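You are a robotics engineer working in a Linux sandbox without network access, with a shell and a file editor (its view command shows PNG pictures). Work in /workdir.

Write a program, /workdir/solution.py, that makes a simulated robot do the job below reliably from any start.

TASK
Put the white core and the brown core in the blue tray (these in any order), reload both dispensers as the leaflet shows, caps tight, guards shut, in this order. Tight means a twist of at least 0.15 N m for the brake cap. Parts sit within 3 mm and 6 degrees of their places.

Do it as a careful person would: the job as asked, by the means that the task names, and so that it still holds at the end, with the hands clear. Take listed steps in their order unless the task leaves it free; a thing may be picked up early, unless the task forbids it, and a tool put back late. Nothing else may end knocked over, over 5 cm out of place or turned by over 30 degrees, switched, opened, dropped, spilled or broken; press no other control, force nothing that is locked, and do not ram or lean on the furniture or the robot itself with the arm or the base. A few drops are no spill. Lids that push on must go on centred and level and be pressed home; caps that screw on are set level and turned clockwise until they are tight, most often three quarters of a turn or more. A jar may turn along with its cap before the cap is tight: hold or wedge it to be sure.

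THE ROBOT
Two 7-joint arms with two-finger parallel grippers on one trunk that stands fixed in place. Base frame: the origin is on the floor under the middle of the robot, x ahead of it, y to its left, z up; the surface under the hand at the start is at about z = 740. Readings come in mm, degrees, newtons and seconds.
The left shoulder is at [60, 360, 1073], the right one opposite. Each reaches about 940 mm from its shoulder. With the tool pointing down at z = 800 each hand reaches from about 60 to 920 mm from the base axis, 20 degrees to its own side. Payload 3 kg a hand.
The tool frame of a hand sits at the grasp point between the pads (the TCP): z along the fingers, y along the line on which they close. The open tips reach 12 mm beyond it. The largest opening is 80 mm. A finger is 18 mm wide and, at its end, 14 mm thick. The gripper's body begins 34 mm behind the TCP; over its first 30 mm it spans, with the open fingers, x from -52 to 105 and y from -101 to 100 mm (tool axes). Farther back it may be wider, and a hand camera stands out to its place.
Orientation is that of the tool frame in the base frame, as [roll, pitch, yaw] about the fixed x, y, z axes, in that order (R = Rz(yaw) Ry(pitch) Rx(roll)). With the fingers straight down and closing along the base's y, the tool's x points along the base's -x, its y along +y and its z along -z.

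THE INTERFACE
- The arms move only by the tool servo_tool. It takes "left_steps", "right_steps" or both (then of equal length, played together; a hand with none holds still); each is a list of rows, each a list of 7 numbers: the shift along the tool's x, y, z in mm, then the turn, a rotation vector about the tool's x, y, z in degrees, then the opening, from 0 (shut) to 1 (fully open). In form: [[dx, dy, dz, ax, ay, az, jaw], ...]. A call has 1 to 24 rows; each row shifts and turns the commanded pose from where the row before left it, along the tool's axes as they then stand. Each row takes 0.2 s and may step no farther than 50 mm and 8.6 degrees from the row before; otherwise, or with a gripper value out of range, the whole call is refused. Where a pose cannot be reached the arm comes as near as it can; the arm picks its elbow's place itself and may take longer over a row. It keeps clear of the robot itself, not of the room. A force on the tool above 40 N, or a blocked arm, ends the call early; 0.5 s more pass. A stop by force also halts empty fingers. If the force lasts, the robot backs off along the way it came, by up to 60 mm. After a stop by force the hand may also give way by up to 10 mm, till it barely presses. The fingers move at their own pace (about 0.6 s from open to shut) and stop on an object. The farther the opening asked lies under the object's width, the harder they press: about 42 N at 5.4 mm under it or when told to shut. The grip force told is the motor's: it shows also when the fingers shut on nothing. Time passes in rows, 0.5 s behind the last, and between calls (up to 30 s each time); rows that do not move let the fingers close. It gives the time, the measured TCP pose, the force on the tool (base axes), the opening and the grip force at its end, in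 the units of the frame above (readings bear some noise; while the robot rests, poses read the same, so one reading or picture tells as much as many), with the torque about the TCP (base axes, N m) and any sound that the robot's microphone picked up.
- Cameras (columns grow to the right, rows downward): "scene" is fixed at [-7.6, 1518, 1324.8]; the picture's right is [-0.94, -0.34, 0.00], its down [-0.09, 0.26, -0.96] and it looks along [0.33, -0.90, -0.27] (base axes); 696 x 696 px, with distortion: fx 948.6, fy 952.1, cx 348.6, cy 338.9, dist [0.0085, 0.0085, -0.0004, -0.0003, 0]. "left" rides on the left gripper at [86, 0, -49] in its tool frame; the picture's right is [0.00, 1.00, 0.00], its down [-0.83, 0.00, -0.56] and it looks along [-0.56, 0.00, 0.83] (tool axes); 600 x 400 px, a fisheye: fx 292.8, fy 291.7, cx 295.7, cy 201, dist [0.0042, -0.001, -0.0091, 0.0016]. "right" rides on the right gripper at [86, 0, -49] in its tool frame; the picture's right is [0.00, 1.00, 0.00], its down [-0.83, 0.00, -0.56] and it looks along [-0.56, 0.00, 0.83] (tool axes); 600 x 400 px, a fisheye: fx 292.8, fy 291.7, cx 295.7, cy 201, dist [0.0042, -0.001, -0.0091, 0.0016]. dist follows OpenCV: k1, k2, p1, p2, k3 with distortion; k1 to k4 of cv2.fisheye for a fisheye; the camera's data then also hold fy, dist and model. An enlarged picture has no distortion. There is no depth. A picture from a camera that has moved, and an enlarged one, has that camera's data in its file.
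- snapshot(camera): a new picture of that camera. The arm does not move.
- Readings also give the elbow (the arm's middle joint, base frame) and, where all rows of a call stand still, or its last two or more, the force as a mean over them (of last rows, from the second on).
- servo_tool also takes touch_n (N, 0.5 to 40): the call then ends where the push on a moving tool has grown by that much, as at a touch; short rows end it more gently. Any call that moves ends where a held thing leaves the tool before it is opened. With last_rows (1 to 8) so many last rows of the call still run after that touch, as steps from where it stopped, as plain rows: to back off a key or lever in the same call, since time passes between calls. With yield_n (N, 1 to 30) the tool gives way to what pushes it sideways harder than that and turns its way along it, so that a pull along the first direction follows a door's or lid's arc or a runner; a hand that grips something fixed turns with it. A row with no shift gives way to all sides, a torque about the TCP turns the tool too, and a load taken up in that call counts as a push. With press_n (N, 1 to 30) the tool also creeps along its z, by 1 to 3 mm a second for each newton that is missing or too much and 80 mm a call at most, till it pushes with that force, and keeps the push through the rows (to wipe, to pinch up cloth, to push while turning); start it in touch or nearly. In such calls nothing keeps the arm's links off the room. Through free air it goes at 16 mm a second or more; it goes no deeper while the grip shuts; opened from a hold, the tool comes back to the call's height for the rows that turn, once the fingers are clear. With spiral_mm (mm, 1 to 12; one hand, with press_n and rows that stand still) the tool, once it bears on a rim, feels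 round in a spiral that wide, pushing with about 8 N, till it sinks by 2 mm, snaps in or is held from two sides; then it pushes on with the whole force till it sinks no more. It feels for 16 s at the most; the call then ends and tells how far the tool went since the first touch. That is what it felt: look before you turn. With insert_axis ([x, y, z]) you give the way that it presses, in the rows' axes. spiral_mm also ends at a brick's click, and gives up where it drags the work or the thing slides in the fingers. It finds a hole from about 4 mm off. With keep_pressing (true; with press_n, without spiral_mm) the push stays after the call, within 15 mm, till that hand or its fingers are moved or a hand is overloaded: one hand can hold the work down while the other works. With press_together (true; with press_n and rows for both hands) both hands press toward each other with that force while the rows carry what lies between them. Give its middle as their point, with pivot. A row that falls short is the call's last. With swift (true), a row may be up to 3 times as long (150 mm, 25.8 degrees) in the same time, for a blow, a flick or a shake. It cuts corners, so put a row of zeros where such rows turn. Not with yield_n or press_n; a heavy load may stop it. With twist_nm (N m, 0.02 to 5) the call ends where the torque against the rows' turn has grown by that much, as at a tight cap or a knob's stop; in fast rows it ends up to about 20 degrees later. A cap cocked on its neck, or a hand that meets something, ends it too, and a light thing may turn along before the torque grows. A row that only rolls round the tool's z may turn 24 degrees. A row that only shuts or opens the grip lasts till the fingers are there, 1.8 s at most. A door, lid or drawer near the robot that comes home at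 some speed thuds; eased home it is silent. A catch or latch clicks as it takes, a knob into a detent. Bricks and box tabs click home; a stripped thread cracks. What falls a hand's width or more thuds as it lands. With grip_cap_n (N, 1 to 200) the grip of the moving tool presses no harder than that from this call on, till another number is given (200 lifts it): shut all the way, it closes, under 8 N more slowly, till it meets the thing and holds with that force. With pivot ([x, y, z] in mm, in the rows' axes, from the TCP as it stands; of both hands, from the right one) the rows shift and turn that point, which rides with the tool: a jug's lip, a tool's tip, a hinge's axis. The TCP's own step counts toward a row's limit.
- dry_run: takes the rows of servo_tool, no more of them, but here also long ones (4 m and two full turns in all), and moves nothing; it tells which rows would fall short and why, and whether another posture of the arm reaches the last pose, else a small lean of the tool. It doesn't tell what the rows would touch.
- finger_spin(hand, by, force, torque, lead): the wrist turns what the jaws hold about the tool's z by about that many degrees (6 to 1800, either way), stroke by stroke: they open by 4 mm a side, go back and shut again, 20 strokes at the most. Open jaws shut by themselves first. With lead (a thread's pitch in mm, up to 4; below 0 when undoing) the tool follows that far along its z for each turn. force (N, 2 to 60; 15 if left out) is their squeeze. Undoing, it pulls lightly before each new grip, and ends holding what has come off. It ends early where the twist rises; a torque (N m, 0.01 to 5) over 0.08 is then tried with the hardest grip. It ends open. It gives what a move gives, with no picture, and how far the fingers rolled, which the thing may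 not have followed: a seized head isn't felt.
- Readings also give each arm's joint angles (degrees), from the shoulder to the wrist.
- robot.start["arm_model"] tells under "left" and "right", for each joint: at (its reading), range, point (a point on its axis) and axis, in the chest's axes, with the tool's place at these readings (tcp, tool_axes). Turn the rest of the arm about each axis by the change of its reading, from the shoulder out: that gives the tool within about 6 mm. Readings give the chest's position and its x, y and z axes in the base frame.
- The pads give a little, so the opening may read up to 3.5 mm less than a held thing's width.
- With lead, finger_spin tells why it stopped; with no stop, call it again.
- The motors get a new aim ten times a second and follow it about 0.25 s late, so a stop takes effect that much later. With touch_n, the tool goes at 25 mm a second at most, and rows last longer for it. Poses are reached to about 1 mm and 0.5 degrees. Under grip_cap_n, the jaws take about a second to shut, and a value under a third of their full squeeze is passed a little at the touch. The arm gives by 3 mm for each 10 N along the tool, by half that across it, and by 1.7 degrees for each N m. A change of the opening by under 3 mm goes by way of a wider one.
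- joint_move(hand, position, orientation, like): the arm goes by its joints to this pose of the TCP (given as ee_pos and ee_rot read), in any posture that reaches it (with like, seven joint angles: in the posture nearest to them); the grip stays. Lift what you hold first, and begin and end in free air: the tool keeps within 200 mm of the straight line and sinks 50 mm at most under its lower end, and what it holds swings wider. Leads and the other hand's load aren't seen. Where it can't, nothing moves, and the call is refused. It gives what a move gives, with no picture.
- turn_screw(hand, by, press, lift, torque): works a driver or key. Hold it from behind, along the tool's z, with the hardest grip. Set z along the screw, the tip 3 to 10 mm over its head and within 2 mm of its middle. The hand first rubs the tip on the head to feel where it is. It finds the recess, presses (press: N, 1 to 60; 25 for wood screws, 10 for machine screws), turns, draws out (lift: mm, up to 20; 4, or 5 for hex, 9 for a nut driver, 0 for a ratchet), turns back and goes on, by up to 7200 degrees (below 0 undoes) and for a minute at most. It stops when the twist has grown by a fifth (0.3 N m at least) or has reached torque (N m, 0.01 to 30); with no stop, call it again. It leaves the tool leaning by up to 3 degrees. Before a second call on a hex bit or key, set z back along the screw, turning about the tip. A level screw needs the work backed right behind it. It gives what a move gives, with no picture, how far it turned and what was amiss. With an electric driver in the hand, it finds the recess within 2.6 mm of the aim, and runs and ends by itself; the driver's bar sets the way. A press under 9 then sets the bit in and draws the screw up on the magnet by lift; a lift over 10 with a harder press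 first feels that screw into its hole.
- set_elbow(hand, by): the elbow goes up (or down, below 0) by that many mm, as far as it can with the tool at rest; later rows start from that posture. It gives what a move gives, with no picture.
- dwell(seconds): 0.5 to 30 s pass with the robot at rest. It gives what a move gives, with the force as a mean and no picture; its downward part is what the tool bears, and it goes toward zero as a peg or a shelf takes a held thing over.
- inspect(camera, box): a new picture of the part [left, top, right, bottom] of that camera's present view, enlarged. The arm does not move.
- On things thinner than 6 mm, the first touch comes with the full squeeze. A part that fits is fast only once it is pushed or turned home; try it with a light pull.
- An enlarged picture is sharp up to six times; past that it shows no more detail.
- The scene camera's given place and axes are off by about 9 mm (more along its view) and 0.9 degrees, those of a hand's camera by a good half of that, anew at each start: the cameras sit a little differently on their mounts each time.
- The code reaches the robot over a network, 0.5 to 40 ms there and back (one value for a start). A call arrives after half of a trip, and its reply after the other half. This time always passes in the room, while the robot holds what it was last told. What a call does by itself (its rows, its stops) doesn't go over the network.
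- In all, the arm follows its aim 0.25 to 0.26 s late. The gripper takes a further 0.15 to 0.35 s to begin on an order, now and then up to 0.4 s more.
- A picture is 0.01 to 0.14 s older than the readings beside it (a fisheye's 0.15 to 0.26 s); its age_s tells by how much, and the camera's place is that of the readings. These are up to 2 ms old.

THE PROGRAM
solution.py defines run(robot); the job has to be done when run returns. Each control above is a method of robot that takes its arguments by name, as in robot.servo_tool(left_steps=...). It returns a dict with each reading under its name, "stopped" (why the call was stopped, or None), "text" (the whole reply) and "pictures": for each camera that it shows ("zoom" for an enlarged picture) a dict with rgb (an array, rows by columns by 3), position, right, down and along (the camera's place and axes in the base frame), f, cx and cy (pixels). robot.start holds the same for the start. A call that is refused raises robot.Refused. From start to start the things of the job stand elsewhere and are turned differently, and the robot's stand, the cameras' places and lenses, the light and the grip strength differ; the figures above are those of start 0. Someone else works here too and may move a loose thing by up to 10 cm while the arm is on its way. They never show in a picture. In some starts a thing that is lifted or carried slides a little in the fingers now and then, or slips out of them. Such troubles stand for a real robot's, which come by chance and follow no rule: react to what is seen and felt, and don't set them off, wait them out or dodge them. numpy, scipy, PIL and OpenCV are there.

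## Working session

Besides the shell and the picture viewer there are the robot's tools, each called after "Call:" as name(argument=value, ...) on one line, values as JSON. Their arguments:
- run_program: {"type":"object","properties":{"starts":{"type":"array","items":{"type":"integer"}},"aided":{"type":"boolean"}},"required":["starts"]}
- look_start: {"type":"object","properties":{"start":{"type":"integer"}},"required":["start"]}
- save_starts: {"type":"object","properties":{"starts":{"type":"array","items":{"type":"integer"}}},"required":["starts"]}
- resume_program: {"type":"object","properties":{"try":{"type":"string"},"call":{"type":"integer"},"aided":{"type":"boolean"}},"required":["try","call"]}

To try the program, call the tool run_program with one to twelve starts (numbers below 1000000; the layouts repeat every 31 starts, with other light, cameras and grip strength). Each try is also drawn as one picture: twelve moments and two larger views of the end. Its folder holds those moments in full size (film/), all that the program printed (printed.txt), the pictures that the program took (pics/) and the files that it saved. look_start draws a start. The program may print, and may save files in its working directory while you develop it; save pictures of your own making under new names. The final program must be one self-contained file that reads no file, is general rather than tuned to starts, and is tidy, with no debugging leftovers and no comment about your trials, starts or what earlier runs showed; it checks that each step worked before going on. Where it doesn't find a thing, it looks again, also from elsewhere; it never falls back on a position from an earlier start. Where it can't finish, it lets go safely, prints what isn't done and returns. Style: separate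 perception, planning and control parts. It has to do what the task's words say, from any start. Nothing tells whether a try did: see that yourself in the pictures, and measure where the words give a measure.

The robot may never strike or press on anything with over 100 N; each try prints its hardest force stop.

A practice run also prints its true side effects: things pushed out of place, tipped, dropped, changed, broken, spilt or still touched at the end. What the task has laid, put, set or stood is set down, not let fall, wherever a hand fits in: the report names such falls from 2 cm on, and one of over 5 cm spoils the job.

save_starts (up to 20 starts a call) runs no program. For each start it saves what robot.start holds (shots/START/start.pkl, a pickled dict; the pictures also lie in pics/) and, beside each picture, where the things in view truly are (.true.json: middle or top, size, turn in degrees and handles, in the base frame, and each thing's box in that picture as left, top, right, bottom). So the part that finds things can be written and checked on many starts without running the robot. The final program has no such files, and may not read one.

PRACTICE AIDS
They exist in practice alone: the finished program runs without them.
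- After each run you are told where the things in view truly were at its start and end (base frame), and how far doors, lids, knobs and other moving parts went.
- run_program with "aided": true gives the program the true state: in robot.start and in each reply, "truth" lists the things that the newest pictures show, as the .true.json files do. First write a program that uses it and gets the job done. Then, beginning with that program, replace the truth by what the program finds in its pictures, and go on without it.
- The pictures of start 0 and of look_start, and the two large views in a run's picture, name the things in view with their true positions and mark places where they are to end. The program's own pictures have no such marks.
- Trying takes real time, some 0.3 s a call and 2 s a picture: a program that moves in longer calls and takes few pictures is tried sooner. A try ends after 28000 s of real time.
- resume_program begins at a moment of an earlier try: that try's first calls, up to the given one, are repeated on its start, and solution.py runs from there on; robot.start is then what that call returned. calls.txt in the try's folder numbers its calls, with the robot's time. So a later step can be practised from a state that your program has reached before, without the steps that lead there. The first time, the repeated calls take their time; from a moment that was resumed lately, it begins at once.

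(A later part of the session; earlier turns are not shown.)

```bash
cd /workdir && cat src/f_find.py src/g_plan.py
```

```text
# ======================================================================== perception: finding things

ENOUGH, SURE, CLEAR = 0.45, 0.55, 0.8  # shares of a thing's edges that are seen where a fit draws them
LYING = 35.0  # a roller tilted more than this lies on its side


class Scene:
    """What is known of the table: the board's pose and the loose things."""

    def __init__(self, board):
        self.board = board
        self.dispensers = [Thing(colour, "dispenser") for colour in NEST_Y]
        self.cores = [Thing(colour, "core") for colour in ("white", "brown")]
        self.rolls = [Thing(colour, "roll") for colour in ("red", "yellow")]
        self.caps = [Thing("grey", "cap") for _ in NEST_Y]
        self.rollers = [Thing("black", "roller") for _ in NEST_Y]
        self.tray = Thing("blue", "tray")
        self.things = self.dispensers + [self.tray] + self.rolls + self.cores + self.caps + self.rollers

    @property
    def table_z(self):
        return self.board[2, 3] - BOARD_THICKNESS

    def nest(self, colour):
        return self.board @ flat(0, NEST_Y[colour], 0)

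    def fixed(self, solids):
        return [apply(self.board, solid) for solid in solids]

    def over(self, block, points, inset=0.0):
        """Which points lie over a block of the bench."""
        local = apply(inv(self.board), points)[..., :2]
        return np.all((local > block.min(0)[:2] + inset) & (local < block.max(0)[:2] - inset), axis=-1)

    def ground(self, points):
        """The height of the table, the board or the rack under these points."""
        rise = np.select([self.over(block, points) for block in (BOARD_SLAB, RACK)],
                         [BOARD_THICKNESS, np.ptp(RACK[:, 2])])
        return self.table_z + rise

    def others(self, thing):
        return [t for t in self.things if t is not thing and t.pose is not None]

    def riders(self, thing):
        return [t for t in self.others(thing) if t.base is thing]

    def move(self, thing, T):
        """Note a thing's pose; what it carries goes with it."""
        for rider in self.riders(thing):
            self.move(rider, T @ inv(thing.last_pose) @ rider.pose)
        thing.pose = thing.last_pose = T

    def covers(self, thing, T):
        """What may hide a thing at this pose."""
        near = [t for t in self.others(thing) if gap_xy(t.middle(), T[:3, 3]) < t.radius + thing.radius + 80 or t.held]
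        return Covers([solid for t in near for solid in t.solids()] + thing.guard_solids(T))


def dark_spots(rgb, size):
    """How much darker than its surroundings each cell is, from 0 to 1."""
    grey = rgb.mean(-1)
    return 1 - grey / (cv2.morphologyEx(grey, cv2.MORPH_CLOSE, np.ones((size, size), np.uint8)) + 5)


def match(evidence, grid, inside, outside, yaws):
    """Slide a pattern of points over a map: per cell the best mean inside less mean outside, and its yaw."""
    half = int(np.linalg.norm(np.vstack([inside, outside])[:, :2], axis=1).max() / grid.step) + 2
    small = Grid((-half * grid.step,) * 2, (half * grid.step,) * 2, grid.step)
    best, best_yaw = np.full(grid.shape, -np.inf), np.zeros(grid.shape)
    for yaw in yaws:
        kernel = np.zeros((2 * half + 1,) * 2, np.float32)
        for points, weight in ((inside, 1.0), (outside, -1.0)):
            np.add.at(kernel, small.cells(apply(flat(0, 0, 0, yaw), points)), weight / len(points))
        score = cv2.filter2D(evidence.astype(np.float32), -1, kernel, borderType=cv2.BORDER_CONSTANT)
        best_yaw[score > best] = yaw
        best = np.maximum(best, score)
    return best, best_yaw


def peaks(score, yaws, grid, z, count, apart):
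    """The best few separate places in a score map, as (score, pose)."""
    score, found = score.astype(np.float32), []
    for _ in range(count):
        row, column = np.unravel_index(np.argmax(score), score.shape)
        found.append((float(score[row, column]), flat(*grid.place(row, column, z), yaws[row, column])))
        cv2.circle(score, (int(column), int(row)), int(apart / grid.step), -1.0, -1)
    return found


def find_board(views):
    """The board's rough pose from the dark stops of its nests, or None."""
    grid, z = Grid((350, -450), (1000, 450), 2.0), TABLE_Z + BOARD_THICKNESS
    stops = np.array([stop.mean(0) for stop in BOARD_STOPS])
    around = np.vstack([ring(17, 0, 8, centre=stop) for stop in stops])
    plane, fits = grid.points(z + 4), []
    for view in views:
        evidence = cv2.GaussianBlur(dark_spots(view.sample(view.project(plane)), 13) * view.shows(plane), (0, 0), 1.0)
        for _, guess in peaks(*match(evidence, grid, stops, around, np.arange(-30, 30.1, 1.5)), grid, z, 3, 20):
            fits.append(fit_pose([view], board_edges, guess, (8, 8, 4, 0, 0, 3), (5, 3, 3)))
    best = max(fits, key=lambda fit: fit.count)
    return best.pose if best.count > 100 and best.share > 0.4 else None


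def calibrate(views_by_hand, board):
    """Fit the board's pose and each camera's place on its hand together: (fit, camera mounts)."""
    slot = {id(view): 4 + 6 * i for i, views in enumerate(views_by_hand) for view in views}

    def mount(x, i):
        return CAMERA_MOUNT @ pose(x[i:i + 3], from_rotvec(x[i + 3:i + 6]))

    def place(x):
        return flat(board[0, 3] + x[0], board[1, 3] + x[1], TABLE_Z + BOARD_THICKNESS + x[2], yaw_of(board) + x[3])

    views = sum(views_by_hand, [])
    fit = fit_edges(views, board_edges, place, [10, 10, 0.3, 3] + [5, 5, 12, 0.7, 0.7, 0.7] * len(views_by_hand),
                    (12, 9, 6, 4, 3, 3), lambda x, view: view.tool @ mount(x, slot[id(view)]))
    fit.pose = place(fit.x)
    return fit, [mount(fit.x, 4 + 6 * i) for i in range(len(views_by_hand))]


def best_views(views, thing, T, count=3):
    """The views that show a thing at this pose nearest and most fully."""
    middle = thing.middle(T)
    around = ring(0.8 * thing.radius, middle[2], 12, centre=middle)
    worth = [view.shows(around).mean() ** 2 / view.pixel_size(middle) for view in views]
    return [views[i] for i in np.argsort(worth)[::-1][:count] if worth[i] > 0] or views[:1]


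def colour_share(views, thing, T, covers):
    points = apply(T, PATTERNS[thing.kind][0].inside)
    shown = np.vstack([view.sample(view.project(points)[None])[0][covers.leave(view, points)] for view in views])
    return float(likeness(shown[None], thing.colour, sheen=True).mean()) if len(shown) else 0.0


def fit_thing(scene, thing, views, guess, slack, reaches, frame=None):
    """Fit a thing's pose; the fit's share is cut where little is seen or the colour is not the thing's."""
    covers = scene.covers(thing, guess)
    model = partial(covers.trim, partial(part_edges, thing))
    fit = fit_pose(views, model, guess, slack, reaches, pose(thing.middle(guess)) if frame is None else frame)
    fit.share *= ramp(fit.count, 0, 30) * ramp(colour_share(views, thing, fit.pose, covers), 0.15, 0.35)
    if thing.kind == "roller" and tilt_of(fit.pose) > 90:
        fit.pose = fit.pose @ END_OVER_END
    return fit


def best_of(fits):
    """The first clear one of these fits, or else the best."""
    best = Fit(None, -1.0, 0)
    for fit in fits:
        best = max(best, fit, key=lambda f: f.share)
        if best.share > CLEAR:
            break
    return best


def fit_resting(scene, thing, views, guess):
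    """Fit a thing that keeps its height and its tilt."""
    lying = tilt_of(guess) > LYING
    slack = (8, 8, 0, 0, 0, 0 if thing.round and not lying else 0.7 if thing.done else 10)
    starts = [(0, (5, 3, 3)), (0, (12, 7, 4, 3))] + lying * [(-5, (5, 3, 3)), (5, (5, 3, 3))]
    return best_of(fit_thing(scene, thing, views, shifted(guess, along * guess[:3, 2] * [1, 1, 0]), slack, reaches)
                   for along, reaches in starts)


def plainer(plain, askew):
    """Of two fits, the one that lets a thing lie askew only if it is clearly better and truly differs."""
    a, b = plain.pose, askew.pose
    differs = angle_between(a[:3, 2], b[:3, 2]) > 3 or abs(a[2, 3] - b[2, 3]) > 3
    return askew if differs and askew.share > plain.share + 0.12 else plain


def fit_settled(scene, thing, views, guess):
    """Fit a thing that should rest as guessed but may have come to lie askew."""
    resting = fit_resting(scene, thing, views, guess)
    standing_roller = thing.kind == "roller" and tilt_of(guess) < LYING
    if standing_roller or not 0.1 < resting.share < CLEAR:
        return resting
    askew = best_of(fit_thing(scene, thing, views, resting.pose, (8, 8, 5, 6, 6, 6), reaches)
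                    for reaches in ((5, 4, 3), (12, 8, 6, 4, 3)))
    sunk = thing.done and thing.middle(askew.pose)[2] < thing.middle(guess)[2] - 1.5
    return resting if sunk else plainer(resting, askew)


def fit_in_hand(scene, thing, view):
    """Fit a thing between the pads, where it can have slid down and, less often, aside or round."""
    reaches = [round(mm / view.pixel_size(view.tool[:3, 3])) + 2 for mm in (4, 2.5, 1.2, 0.6, 0.4)]
    tool, axis = view.tool, thing.pose[:3, 2]
    pads = pose(tool[:3, 3], turn_between(tool[:3, 2], axis * np.sign(axis @ tool[:3, 2])) @ tool[:3, :3])

    def fit(slides, swings, swing_slack):
        slack = (1 + swing_slack / 2, 0.3, 4, 0, swing_slack, 0 if thing.round else 4)
        starts = [pads @ pose(slide, rot("y", swing)) @ inv(pads) for slide in slides for swing in swings]
        return best_of(fit_thing(scene, thing, [view], T @ thing.pose, slack, reaches, pads) for T in starts)

    best = fit([(0, 0, 0)], (0,), 0)
    if best.share < CLEAR:
        slid = fit(((0, 0, 6), (0, 0, 12), (6, 0, 0), (-6, 0, 0), (0, 0, -6)), (0,), 0)
        best = slid if slid.share > best.share + 0.15 else best
    return best if best.share > CLEAR else plainer(best, fit(((0, 0, 0), (0, 0, 6)), (0, 12, -12), 5))


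def guard_angle(dispenser, views):
    """How far a dispenser's guard stands open, or None if the views do not show it."""
    face = np.vstack([np.c_[GUARD_FACE[1:], np.full(len(GUARD_FACE) - 1, z)] for z in (25, 35, 45)])
    maps = [likeness(view.smooth, "purple").astype(np.float32) for view in views]

    def purple(angle):
        points = apply(dispenser.pose @ guard_frame(angle), face)
        return np.mean([view.sample(view.project(points)[None], m)[0] * view.shows(points)
                        for view, m in zip(views, maps)])

    rough = max(np.arange(0.0, 111), key=purple)
    if purple(rough) < 0.08:
        return None
    fit = fit_pose(views, guard_edges, dispenser.pose @ guard_frame(rough), (0, 0, 0, 0, 0, 4), (8, 5, 3))
    return rough + (fit.x[0] if fit.count > 20 else 0.0)


def colour_map(scene, thing, views, grid, height):
    """Where the pictures show a thing's colour at this height over the ground, outside of known things."""
    points = grid.points(0)
    points[..., 2] = scene.ground(points) + height
    known = [solid for t in scene.others(thing) for solid in t.solids()] + scene.fixed(BOARD_STOPS)
    total, weights = np.zeros(grid.shape), np.zeros(grid.shape)
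    for view in views:
        pixels, sight = view.project(points), view.eye - points
        steepness = 2 if thing.kind == "roller" else 8
        weight = unit(sight)[..., 2] ** steepness * (300 / np.linalg.norm(sight, axis=-1)) ** 2
        weight *= view.overlooks(points) & (view.sample(pixels, view.mask(known)) == 0)
        total += weight * view.sample(pixels, likeness(view.smooth, thing.colour).astype(np.float32))
        weights += weight
    return total / (weights + 0.02) * ~scene.over(LEAFLET[0], points)


def guesses(scene, thing, views):
    """Rough poses at which a thing may be."""
    corners = apply(scene.board, TABLE_TOP)
    grid = Grid(corners.min(0) - 60, corners.max(0) + 60, 2.0)
    on_table = scene.over(TABLE_TOP, grid.points(0))
    found = [raised(d.pose, SEAT_Z) for d in scene.dispensers if d.pose is not None and thing.kind == "core"]
    found += thing.goal.places(scene, thing) if thing.goal else []
    for pattern in PATTERNS[thing.kind]:
        evidence = colour_map(scene, thing, views, grid, np.median(pattern.inside[:, 2]))
        score, yaws = match(evidence, grid, pattern.inside, pattern.outside, pattern.yaws)
        best = peaks(score * on_table, yaws, grid, 0, 5, 0.6 * thing.radius + 10)
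        found += [raised(T, scene.ground(T[:3, 3])) @ pattern.resting
                  for value, T in best if value > max(0.06, best[0][0] / 2.5)]
    return found


def find_thing(scene, thing, views):
    """A thing's pose anywhere on the table in these views, or None."""
    def credible(fit):
        middle = thing.middle(fit.pose)
        return scene.over(TABLE_TOP, middle) and any(view.overlooks(middle) for view in views)

    fitter = fit_settled if len(views) > 1 else fit_resting
    best = best_of(filter(credible, (fitter(scene, thing, best_views(views, thing, guess, 4), guess)
                                     for guess in guesses(scene, thing, views))))
    return best.pose if best.share > SURE else None


def in_plain_view(views, thing):
    middle = thing.middle()
    around = ring(thing.radius, middle[2], 12, centre=middle)
    return any(view.shows(around).all() and view.overlooks(middle) for view in views)


def update_scene(scene, views, wanted=(), settling=()):
    """Check the things that these views show, and follow those that have moved.

    A wanted thing that the views do not bear out loses its pose; any other keeps it.
    """
    strayed = []
    for thing in scene.things:
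        if thing.held or thing.pose is None:
            continue
        if thing in wanted or (thing.base is None and in_plain_view(views, thing)):
            fitter = fit_settled if thing in settling else fit_resting
            fit = fitter(scene, thing, best_views(views, thing, thing.pose), thing.pose)
            if fit.share < ENOUGH:
                strayed += [thing] * (thing in wanted or not thing.done)
            elif thing in wanted or (fit.share > CLEAR and gap_xy(thing.middle(fit.pose), thing.middle()) > 3):
                scene.move(thing, fit.pose)
    for thing in strayed:
        thing.pose = None
    for thing in scene.things:
        if thing.pose is None and not thing.held and (thing in strayed or thing in wanted):
            found = find_thing(scene, thing, views)
            if found is not None:
                scene.move(thing, found)
                thing.base = thing.goal.base if thing.done else None
            elif thing not in wanted:
                thing.pose = thing.last_pose
    for dispenser in scene.dispensers:
        if dispenser.pose is not None and not dispenser.held and in_plain_view(views, dispenser):
            angle = guard_angle(dispenser, best_views(views, dispenser, dispenser.pose))
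            dispenser.guard = dispenser.guard if angle is None else angle


# ======================================================================== planning: reach and room

MARGINS = {2: np.inf, 4: 1.0, 7: 0.3, 12: 0.1}  # with what it costs for a point of the hand to come within them
DETOUR_HEIGHT, HIGHEST = 170.0, 480.0  # of the tool over the table: from where a way round is sought, and at most
TRAVEL_HEIGHT = 72.0  # over the table: clears every loose thing, wherever it stands
SLIDE_ROOM = 14.0  # kept under a load besides the margins, since it may slide down in the fingers


class Reach:
    """Where one arm can put its tool."""

    def __init__(self, shoulder):
        self.shoulder, self.side = shoulder, np.sign(shoulder[1])
        self.caution = 0.0  # grows where the arm has fallen short

    def middle_yaw(self, T):
        """The tool's yaw there with the wrist in the middle of its roll."""
        return bearing(apply(T, (0, 0, -207)) - self.shoulder) - 45 * self.side

    def unwound_yaw(self, T):
        return self.middle_yaw(T) + wrap(tool_yaw(T) - self.middle_yaw(T))

    def spare(self, T):
        """What is left of the arm's stretch (mm), swing or wrist roll (degrees); below 0 it is out of reach."""
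        to_shoulder = self.shoulder - apply(T, (0, 0, -207))
        sideways = to_shoulder - (to_shoulder @ T[:3, 2]) * T[:3, 2]
        stretch = np.linalg.norm(to_shoulder - 88 * unit(sideways))
        swing = 62 - self.side * bearing(-to_shoulder * [1, -1, 1])
        roll = 142 - abs(wrap(tool_yaw(T) - self.middle_yaw(T)))
        return min(713 - stretch, stretch - 270, 2 * swing, roll) - self.caution

    def line(self, a, b, step, turn):
        """Poses along the straight way from a (left out) to b, turning the way that the wrist allows."""
        yaw_a, yaw_b = self.unwound_yaw(a), self.unwound_yaw(b)
        rest = rot("z", -yaw_a) @ a[:3, :3]
        tip = rotvec(rest.T @ rot("z", -yaw_b) @ b[:3, :3])
        count = np.ceil(max(np.linalg.norm(b[:3, 3] - a[:3, 3]) / step,
                            (abs(yaw_b - yaw_a) + np.linalg.norm(tip)) / turn, 1))
        return [pose(a[:3, 3] + f * (b[:3, 3] - a[:3, 3]),
                     rot("z", yaw_a + f * (yaw_b - yaw_a)) @ rest @ from_rotvec(f * tip))
                for f in np.arange(1, count + 1) / count]


@lru_cache(maxsize=None)
def hand_points(opening):
    """Points on the surface of the hand and wrist, in the tool frame."""
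    points = [WRIST]
    for i, block in enumerate(hand_boxes(opening)):
        spacing = 4.5 if i < 6 else 9 if i < 10 else 25
        x, y, z = (np.linspace(a, b, int((b - a) / spacing) + 2) for a, b in block)
        cube = np.stack(np.meshgrid(x, y, z[-5:], indexing="ij"), -1)
        skin = np.ones(cube.shape[:3], bool)
        skin[1:-1, 1:-1, :-1] = False
        points.append(cube[skin])
    return np.vstack(points)


def skin_points(solids):
    """Points along the lower and upper rims of upright solids."""
    return np.vstack([loop(rim, spacing=4.0).points for solid in solids for rim in np.split(solid, 2)])


def grown(heights, margin):
    return cv2.dilate(heights.astype(np.float32), cv2.getStructuringElement(cv2.MORPH_ELLIPSE, (2 * margin + 1,) * 2))


class Relief:
    """A height map of the table with some solids on it, grown by each of the safety margins."""

    def __init__(self, scene, solids):
        self.scene, self.grid = scene, Grid((150, -750), (1200, 800), 1.0)
        self.ground = np.maximum(self.heights(scene.fixed([BOARD_SLAB, RACK])), scene.table_z)
        low = self.heights(scene.fixed(BOARD_STOPS + RACK_PINS) + list(solids))
        tall = self.heights(scene.fixed(LEAFLET + [WALL]))
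        self.tops = np.maximum(low, tall)
        self.maps = {m: grown(np.maximum(self.ground, self.tops + m / 2), m) for m in MARGINS}
        self.passing = np.maximum(grown(np.maximum(self.ground, low + 6), 12), grown(tall, min(MARGINS)))

    def heights(self, solids):
        heights = np.zeros(self.grid.shape, np.float32)
        for solid in sorted(solids, key=top_of):
            self.grid.fill(heights, solid, top_of(solid))
        return heights

    @classmethod
    def around(cls, scene, *left_out):
        """Of everything that stands on the table but these things."""
        standing = [t for t in scene.things if t.pose is not None and not (t.held or (t.base and t.base.held))]
        return cls(scene, [solid for thing in standing if thing not in left_out for solid in thing.solids()])

    def at_sill(self, points):
        local = apply(inv(self.scene.board), points)
        return np.any((local[:, 0] > SILL_X) & (local[:, 2] > SILL_Z))

    def lift_needed(self, points, heights):
        """How far these points must rise to be clear of a height map; below 0 they are."""
        return float((heights[self.grid.cells(points)] - points[:, 2]).max())

    def grazes(self, points):
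        """Whether these points come near to anything."""
        return self.at_sill(points) or self.lift_needed(points, self.maps[max(MARGINS)]) > 0

    def crowding(self, points):
        """What it costs to have the hand's points here; infinite where they or their way down would touch something."""
        if self.at_sill(points + (8, 0, 110)):
            return np.inf
        cells = self.grid.cells(points)
        near = {m: np.count_nonzero(self.maps[m][cells] > points[:, 2]) for m in MARGINS}
        return sum(MARGINS[m] * np.sqrt(count) for m, count in near.items() if count)


def safe_height(relief, T, points):
    """The lowest height of the tool at which it, with these points, can pass over this place."""
    points = apply(T, points)
    return T[2, 3] + max(relief.lift_needed(points, relief.passing) + SLIDE_ROOM,
                         relief.scene.table_z + TRAVEL_HEIGHT - points[:, 2].min())


def plan_route(reach, relief, start, goal, points):
    """Corners of a way from start to goal: up, across at a safe height, and down."""
    def lifted(T, height):
        return raised(T, max(0, height - T[2, 3]))

    def plan(way):
        samples = [start] + [T for a, b in zip(way, way[1:]) for T in reach.line(a, b, 12, 5)]
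        height = max(safe_height(relief, T, points) for T in samples)
        samples = [lifted(T, height) for T in samples]
        short = max(-reach.spare(T) for T in samples)
        risk = 10 * max(0, short - 8) + 30 * sum(relief.grazes(apply(T, points)) for T in samples)
        return Plan(cost=max(height, min(start[2, 3], goal[2, 3])) + len(samples) + risk, risk=risk, height=height,
                    corners=[lifted(T, height) for T in way] + [goal])

    best = plan([start, goal])
    if best.risk or best.height > relief.scene.table_z + DETOUR_HEIGHT:
        a, b = start[:3, 3], goal[:3, 3]
        for p, back in ((a + b) / 2, 0), ((a + b) / 2, 80), ((a + b) / 2, 160), (a, 170), (b, 170):
            via = p - back * unit([*(p - reach.shoulder)[:2], 0])
            best = cheapest([best, plan([start, pose(via, start[:3, :3]), pose(via, goal[:3, :3]), goal])])
    if best.height > relief.scene.table_z + HIGHEST:
        raise Trouble("there is no free way for the arm")
    return best.corners


def viewpoint(point, span, yaw, lean):
    """The tool pose whose camera sees a point from `span` away, clear of the fingers."""
    R = pointing_down(yaw, lean)
    return pose(point - span * R @ rot("y", -20) @ UP - R @ CAMERA_MOUNT[:3, 3], R)


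def plan_look(reach, relief, point, span, yaw, lean, hand):
    """A pose for a picture of a point, as near to the wished span, yaw and lean as reach and room allow."""
    for turn, tip, back in sorted(product(range(-180, 180, 15), range(-60, 61, 5), (0, 20, 40)),
                                  key=lambda c: abs(c[0]) / 4 + abs(c[1]) + c[2] / 10):
        T = viewpoint(point, span + back, yaw + turn, lean + tip)
        if (-36 < lean + tip < 42 and reach.spare(T) > 0 and safe_height(relief, T, hand) <= T[2, 3]
                and not relief.grazes(apply(T, hand))):
            return T
    return None


# Camera spots (x, y, yaw, lean) in the board's frame that cover the table, and others for a second look.
OVERVIEWS = ({"left": ((-170, 200, 0, 20), (-170, 440, 0, 20), (10, 450, 0, 5)),
              "right": ((-170, -130, 0, 20), (-170, -360, 0, 20), (10, -330, 0, 5))},
             {"left": ((-40, 130, -90, 0), (-200, 260, -90, 0), (-130, 520, -90, 10), (90, 500, -45, 0)),
              "right": ((-40, -50, 90, 0), (-200, -170, 90, 0), (-130, -420, 90, 10), (90, -400, 45, 0))})
```

```bash
cd /workdir && cat src/h_moves.py src/i_control.py
```

```text
# ======================================================================== planning: grips, places, pushes

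LEANS = (0, 10, -10, 20, -20, 25, -25, 30, -30, 35, 40)


class Grip:
    """How a kind of part is pinched: where in its frame, with what opening, and how wide it is there.

    Where room is short, the fingers may take it higher up, or come down aside and draw it to their middle.
    """

    def __init__(self, point, opening, width, higher=(0,), aside=(0,)):
        self.point, self.opening, self.width = np.array(point, float), opening, width
        self.higher, self.aside = higher, aside


GRIPS = {"core": Grip((0, 40.2, 28), 16, 4.7, higher=(0, 4, 8)),
         "roll": Grip((0, 49, 28), 34, 22),
         "roller": Grip((0, 0, 29), 27, 16, higher=(0, 4, 9)),
         "cap": Grip((0, 0, 16.5), 40, 29.5, aside=(0, 10, -10, 20, -20)),
         "dispenser": Grip((0, 0, 40), 24, 13.5)}


def tip_depth(lean):
    """How far under the TCP the fingertips reach."""
    return TIP * np.cos(np.radians(lean)) + 9 * abs(np.sin(np.radians(lean)))


def holds(thing):
    """The ways to hold an upright thing, as (cost, tool pose in its frame)."""
    grip = GRIPS[thing.kind]
    for yaw, lean, higher in product((0,) if thing.kind in ("roller", "cap") else (180, 0), LEANS, grip.higher):
        cost = (lean / 12) ** 2 + higher / 2
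        if thing.kind == "dispenser":
            # The camera has the best view from over the nose, but must not dip onto it.
            cost += 12 if yaw == 0 else np.inf if lean < -10 else 0
        yield cost, pose(grip.point + UP * (higher + tip_depth(lean) - TIP), pointing_down(yaw, lean))


def cheapest(plans):
    """The plan that costs least, or None if none can be carried out."""
    return min((plan for plan in plans if plan and plan.cost < np.inf), key=lambda plan: plan.cost, default=None)


def pose_cost(reach, relief, T, opening, least_spare=0.0):
    spare = min(reach.spare(T), reach.spare(raised(T, TRAVEL_HEIGHT)))
    if spare < least_spare:
        return np.inf
    return relief.crowding(apply(T, hand_points(opening))) + (max(0.0, 40 - spare) / 20) ** 2


def tool_poses(thing, places, hold):
    """The tool poses for a thing that is held in this way at one of these places."""
    turns = [flat(0, 0, 0, yaw) @ hold for yaw in (range(0, 360, 6) if thing.round else (0,))]
    return [place @ turn for place, turn in product(places, turns)]


def plan_placing(reach, relief, thing, goal, hold):
    """The tool's pose with a held thing in its seat, and how far above that the fingers must stay."""
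    opening = GRIPS[thing.kind].opening
    return cheapest(Plan(cost=pose_cost(reach, relief, raised(T, above), opening) + above, pose=T, above=above)
                    for T in tool_poses(thing, goal.places(relief.scene, thing), hold) if reach.spare(T) > -5
                    for above in range(0, goal.slide + 1, 4))


def pick_at(reach, relief, thing, T, cost, aside=0):
    """The plan to take a thing with the tool at pose T."""
    opening = GRIPS[thing.kind].opening + 2 * abs(aside)
    cost += pose_cost(reach, relief, T @ pose((0, aside, 0)), opening) + abs(aside) / 2
    return Plan(cost=cost, reach=reach, pose=T, aside=aside, opening=opening)


def plan_pick(reaches, relief, thing, goal):
    """How to take an upright thing so that the same grip sets it down at a goal."""
    best = None
    for (cost, hold), reach in product(sorted(holds(thing), key=lambda h: h[0]), reaches):
        if best and best.cost <= cost:
            break
        taking = cheapest(pick_at(reach, relief, thing, T, cost, aside) for T in tool_poses(thing, [thing.pose], hold)
                          if reach.spare(T) > 0 for aside in GRIPS[thing.kind].aside)
        placing = taking and cheapest([best, taking]) is taking and plan_placing(reach, relief, thing, goal, hold)
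        if placing:
            taking.cost += placing.cost
            best = cheapest([best, taking])
    return best


def plan_pick_lying(reaches, relief, roller):
    """How to take a lying roller by one end, with the other end left free."""
    plans = []
    for reach, sign, offset, extra in product(reaches, (1, -1), (13, 10, 7, 4, 0), (0, 10, -10, 20)):
        free_end = sign * roller.pose[:3, 2]
        R = pointing_down(bearing(free_end), angle_between(free_end, UP) - 90 + extra)
        T = pose(roller.middle() - offset * free_end - 3 * R[:, 2], R)
        hand = apply(T, hand_points(GRIPS["roller"].opening))
        rise = max(0.0, relief.lift_needed(hand, relief.maps[min(MARGINS)]) + 1.2)
        if rise < 6:
            plans.append(pick_at(reach, relief, roller, raised(T, rise), 13 - offset + abs(extra) / 2 + rise))
    return cheapest(plans)


def plan_handover(scene, giver, roller_in_hand):
    """Tool poses of the hand that shows a roller's free end and of the hand that takes it there, end on."""
    show = pose((min(500.0, scene.board[0, 3] - 60), 0, scene.table_z + 130), pointing_down(-90 * giver.side, -45))
    roller = show @ roller_in_hand
    free_end = roller[:3, 2] * np.sign(roller[:3, 2] @ -show[:3, 0])
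    R = pointing_down(90 * giver.side, -45)
    centre = apply(roller, UP * ROLLER_HEIGHT / 2)
    past_pads = max(24 - (centre - show[:3, 3]) @ free_end, GRIPS["roller"].point[2] - ROLLER_HEIGHT / 2)
    return show, pose(centre + past_pads * free_end, turn_between(R[:, 2], -free_end) @ R)


class Goal:
    """Where a thing is to go: its seats in the frame of a base thing (or of the robot, with no base).

    entry is the height over the seat at which it first meets something, play how far off it may sit,
    and slide how far it can slide home by itself.
    """

    def __init__(self, name, base, seats, entry, play, snug=False, slide=0):
        self.name, self.base, self.seats = name, base, seats
        self.entry, self.play, self.snug, self.slide = entry, play, snug, slide

    def seats_now(self):
        if self.base is None:
            return self.seats
        return [] if self.base.pose is None else [self.base.pose @ seat for seat in self.seats]

    def places(self, scene, thing):
        """The seats that no other such thing has taken."""
        taken = [t.pose[:3, 3] for t in scene.others(thing) if t.kind == thing.kind and t.done]
        return [T for T in self.seats_now() if all(gap_xy(T[:3, 3], p) > thing.radius for p in taken)]

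    def met(self, thing):
        P = thing.pose
        if P is None or thing.held or tilt_of(P) > (6 if thing.round else 3):
            return False
        return any(gap_xy(T[:3, 3], P[:3, 3]) <= self.play and abs(T[2, 3] - P[2, 3]) < 5.5
                   and (thing.round or abs(wrap(yaw_of(T) - yaw_of(P))) < 3) for T in self.seats_now())


def plan_twist(reaches, relief, cap):
    """How to take a cap from straight above, with the wrist in the middle of its roll."""
    knob = pose(apply(cap.pose, GRIPS["cap"].point + 2.5 * UP), pointing_down(0))
    return cheapest(pick_at(reach, relief, cap, pose(knob[:3, 3], pointing_down(reach.middle_yaw(knob))), 0)
                    for reach in reaches)


def nest_solids(scene, colour):
    """What a dispenser covers in its nest, however far its guard swings open."""
    guards = [apply(guard_frame(angle), solid) for angle in range(40, 96, 5) for solid in GUARD]
    return [apply(scene.nest(colour), solid) for solid in SOLIDS["dispenser"] + guards]


def in_nest(scene, dispenser):
    """Loose things that stand where a dispenser is to go, or too near it."""
    rim = skin_points(nest_solids(scene, dispenser.colour))[:, :2]
    return [t for t in scene.others(dispenser) if t.round and not t.done
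            and np.linalg.norm(rim - t.middle()[:2], axis=1).min() < t.radius + 10]


def free_places(scene, relief, reaches, thing, keep_free, count=5):
    """Level places with room for a thing; first those that both arms reach, near to where it was."""
    taken = (relief.tops > 0) | (cv2.morphologyEx(relief.ground, cv2.MORPH_GRADIENT, np.ones((3, 3))) > 0)
    table = np.zeros(relief.grid.shape, np.uint8)
    relief.grid.fill(table, apply(scene.board, TABLE_TOP), 1)
    for solid in [*keep_free, apply(scene.board, RACK)]:
        relief.grid.fill(table, solid, 0)
    room = cv2.distanceTransform(table * ~taken, cv2.DIST_L2, 5)
    options = []
    for row, column in np.argwhere(room[::8, ::8] > thing.radius) * 8:
        foot = relief.grid.place(row, column, float(relief.ground[row, column]))
        place = pose(foot - thing.middle(np.eye(4)) * [1, 1, 0])
        stretch = max(gap_xy(foot, reach.shoulder) for reach in reaches)
        options.append((max(stretch, 760) + 0.1 * distance(place, thing.last_pose)
                        - 2 * min(room[row, column] - thing.radius, 25), place))
    places = []
    for _, place in sorted(options, key=lambda option: option[0]):
        if len(places) < count and all(gap_xy(place[:3, 3], p[:3, 3]) > 25 for p in places):
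            places.append(place)
    return places


def guard_stroke(dispenser, R, along, depth, angles):
    """Tool poses with axes R at which the shut fingertips just touch a guard's outer face.

    They do so `along` from its hinge and reach `depth` under its top.
    """
    stroke = []
    for angle in angles:
        guard = dispenser.pose @ guard_frame(angle)
        hand = hand_points(0.0) @ R.T @ guard[:3, :3]
        z = GUARD_TOP - depth - hand[:, 2].min()
        tips = hand[hand[:, 2] + z < GUARD_TOP + 1]
        face = np.interp(along - tips[:, 1], -GUARD_FACE[:, 1], GUARD_FACE[:, 0])
        stroke.append(pose(apply(guard, ((face - tips[:, 0]).max(), -along, z)), R))
    return stroke


def plan_guard_push(reaches, scene, dispenser, until):
    """The tool's poses for a push that starts behind a guard and swings it to this angle."""
    others = [solid for t in scene.others(dispenser) for solid in t.solids()]
    relief = Relief(scene, others + [apply(dispenser.pose, solid) for solid in SOLIDS["dispenser"]])
    ways = [Plan(cost=(lean / 12) ** 2 + abs(along - 70) / 20 + (13 - depth) / 2 + (14 - behind) / 2,
                 first=dispenser.guard + np.degrees(behind / along),
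                 stroke=partial(guard_stroke, dispenser, pointing_down(yaw, lean), along, depth))
            for yaw, lean, along, depth, behind
            in product(range(0, 360, 15), (0, 10, -10, 20, -20, 28, 35, 42), (60, 85, 112, 120), (13, 7), (14, 6))]
    best = None
    for way in sorted(ways, key=lambda plan: plan.cost):
        if best and best.cost <= way.cost:
            break
        samples = way.stroke(np.linspace(way.first, max(until, 15), 5))
        best = cheapest([best] + [Plan(cost=way.cost + max(pose_cost(reach, relief, T, 0.0, -4) for T in samples),
                                       reach=reach, way=way) for reach in reaches])
    if best:
        best.poses = best.way.stroke([*np.arange(best.way.first, max(until, 26), -3.0), *np.arange(25, until - 1, -1)])
    return best


# ======================================================================== control

ROWS_PER_CALL = 24
ROW_TURN = 8.3
FULL_SQUEEZE, LIGHT_SQUEEZE, BEARING_DOWN = 200.0, 10.0, 5.0  # N


class Rig:
    """The robot with its latest readings."""

    def __init__(self, robot):
        self.robot, self.reading = robot, robot.start
        self.arms = (Arm(self, "left"), Arm(self, "right"))

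    def other(self, arm):
        return self.arms[1 - self.arms.index(arm)]

    def arm_of(self, reach):
        return next(arm for arm in self.arms if arm.reach is reach)

    def call(self, control, **arguments):
        """Use one of the robot's controls; returns why it stopped early, if it did."""
        try:
            self.reading = getattr(self.robot, control)(**arguments)
        except self.robot.Refused as refusal:
            raise Trouble(f"the robot refused ({refusal})") from None
        stopped = self.reading["stopped"]
        if stopped and "left the tool" in stopped:
            raise Dropped("it slipped out of the fingers")
        return stopped


class Arm:
    """One arm with its gripper and camera, and the thing that it holds."""

    def __init__(self, rig, side):
        self.rig, self.side, self.mount = rig, side, CAMERA_MOUNT
        start = rig.reading
        chest = pose(start["chest position"], np.array(start["chest axes"]).T)
        self.reach = Reach(apply(chest, start["arm_model"][side]["point"][0]))
        self.aim, self.opening, self.squeeze = self.pose, FULL_OPENING, FULL_SQUEEZE  # as last commanded
        self.load = self.in_hand = None
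        self.upright_posture = [float(angle) for angle in self.read("joint angles")]

    def read(self, name):
        return np.asarray(self.rig.reading[f"{self.side}_{name}"], float)

    @property
    def pose(self):
        return pose(self.read("ee_pos"), rot("xyz", self.read("ee_rot")))

    @property
    def width(self):
        return float(self.read("width"))

    @property
    def wound(self):
        """Whether the upper arm has twisted so far that its joints may come to their ends."""
        return abs(self.read("joint angles")[2]) > 55

    def unwind(self):
        """Bring the elbow back up; the tool swings about, so it has to be in free air."""
        self.rig.call("joint_move", hand=self.side, position=self.read("ee_pos").tolist(),
                      orientation=self.read("ee_rot").tolist(), like=self.upright_posture)
        self.aim = self.pose

    def path(self, corners, step, rests=True):
        """Poses, one for each row, from where the tool is aimed through these corners."""
        path = [self.aim]
        for corner in corners:
            if len(path) == 1 or not np.allclose(corner, path[-1], atol=0.01):
                path += self.reach.line(path[-1], corner, step, ROW_TURN) + [corner] * rests
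        return path[1:]

    def play(self, path, **options):
        """Follow these poses; True if a touch that was asked for ended that."""
        for first in range(0, len(path), ROWS_PER_CALL):
            poses = [self.aim] + path[first:first + ROWS_PER_CALL]
            changes = [inv(a) @ b for a, b in zip(poses, poses[1:])]
            rows = [[float(v) for v in (*T[:3, 3], *rotvec(T[:3, :3]), self.opening / FULL_OPENING)] for T in changes]
            try:
                stopped = self.rig.call("servo_tool", **{f"{self.side}_steps": rows}, **options)
            finally:
                self.aim = self.aim_after(poses)
            if stopped and not {"touch_n", "twist_nm"} & set(options):
                raise Trouble(f"the {self.side} arm was stopped ({stopped})")
            if stopped:
                return True
        return False

    def aim_after(self, poses):
        """The commanded pose after a call along these poses."""
        if "commanded pose is now the measured one" in self.rig.reading["text"]:
            return self.pose
        if self.rig.reading["stopped"]:
            poses = [poses[0]] + [T for a, b in zip(poses, poses[1:]) for T in self.reach.line(a, b, 0.2, 0.2)]
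            poses = [min(poses, key=lambda T: distance(T, self.pose))]
        return poses[-1] if distance(poses[-1], self.pose) < 6 else self.pose

    def move(self, *corners, step=45.0):
        """Through free air."""
        for _ in range(2):
            self.play(self.path(corners, step))
            corners = corners[-1:]
            if distance(self.pose, corners[0]) < 6:
                return
        self.reach.caution += 8
        raise Trouble(f"the {self.side} arm fell short")

    def settle(self, T):
        """Come exactly over a place that is near."""
        for _ in range(3):
            self.move(T, step=10.0)
            if gap_xy(self.pose[:3, 3], T[:3, 3]) < 0.9:
                return
            self.aim = shifted(self.aim, 0.6 * (self.pose - T)[:3, 3])

    def lift(self, height):
        self.move(raised(self.aim, height), step=10.0)

    def feel(self, *corners, force=4.0, step=5.0, rests=True):
        """Slowly, up to a touch; True if there was one."""
        return self.play(self.path(corners, step, rests), touch_n=force)

    def fingers(self, opening, squeeze=FULL_SQUEEZE):
        change = {} if squeeze == self.squeeze else {"grip_cap_n": squeeze}
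        self.opening, self.squeeze = opening, squeeze
        self.play([self.aim] * 2, **change)

    def pinch(self, kind, squeeze=FULL_SQUEEZE):
        """Shut the fingers on a part of this kind."""
        opening = self.opening
        self.fingers(0.0, squeeze)
        if abs(self.width - GRIPS[kind].width) > 3.5:
            self.fingers(opening)
            raise Trouble("the fingers did not shut on it")

    def twist(self, T):
        """Turn what the fingers hold while bearing down on it, so that its base stays put; True if it resists."""
        return self.play(self.path([T], 5.0), press_n=BEARING_DOWN, twist_nm=0.12)

    def wrench(self, torque):
        """Turn on clockwise in small steps, with the full grip; True once the wrist feels this torque."""
        self.fingers(0.0)
        for _ in range(14):
            self.play([self.aim @ pose(R=rot("z", 0.8))] * 2, press_n=BEARING_DOWN)
            if self.read("wrist_torque")[2] >= torque:
                return True
        return False

    def snapshot(self):
        self.rig.call("dwell", seconds=0.5)  # a picture is older than the readings, so the arm must have come to rest
        picture = self.rig.robot.snapshot(camera=self.side)["pictures"][self.side]
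        return View(picture, self.pose, self.mount, self.width)

    def points(self):
        """Points on the hand and its load, in the tool frame."""
        if self.load is None:
            return hand_points(5 * round(max(self.opening, self.width) / 5))
        return np.vstack([hand_points(5 * round(self.width / 5)), skin_points(self.load.solids(self.in_hand))])

    def take(self, thing, planned):
        """Shut the fingers on a thing, for which this tool pose was planned."""
        self.pinch(thing.kind)
        self.load, self.in_hand = thing, inv(planned) @ thing.pose
        self.in_hand[[0, 2], 3] = (inv(self.pose) @ thing.pose)[[0, 2], 3]  # along y the pads draw it to their middle
        thing.held, thing.base, thing.turned = True, None, 0.0

    def release(self):
        thing, self.load = self.load, None
        thing.held = False
        self.fingers(GRIPS[thing.kind].opening)
```

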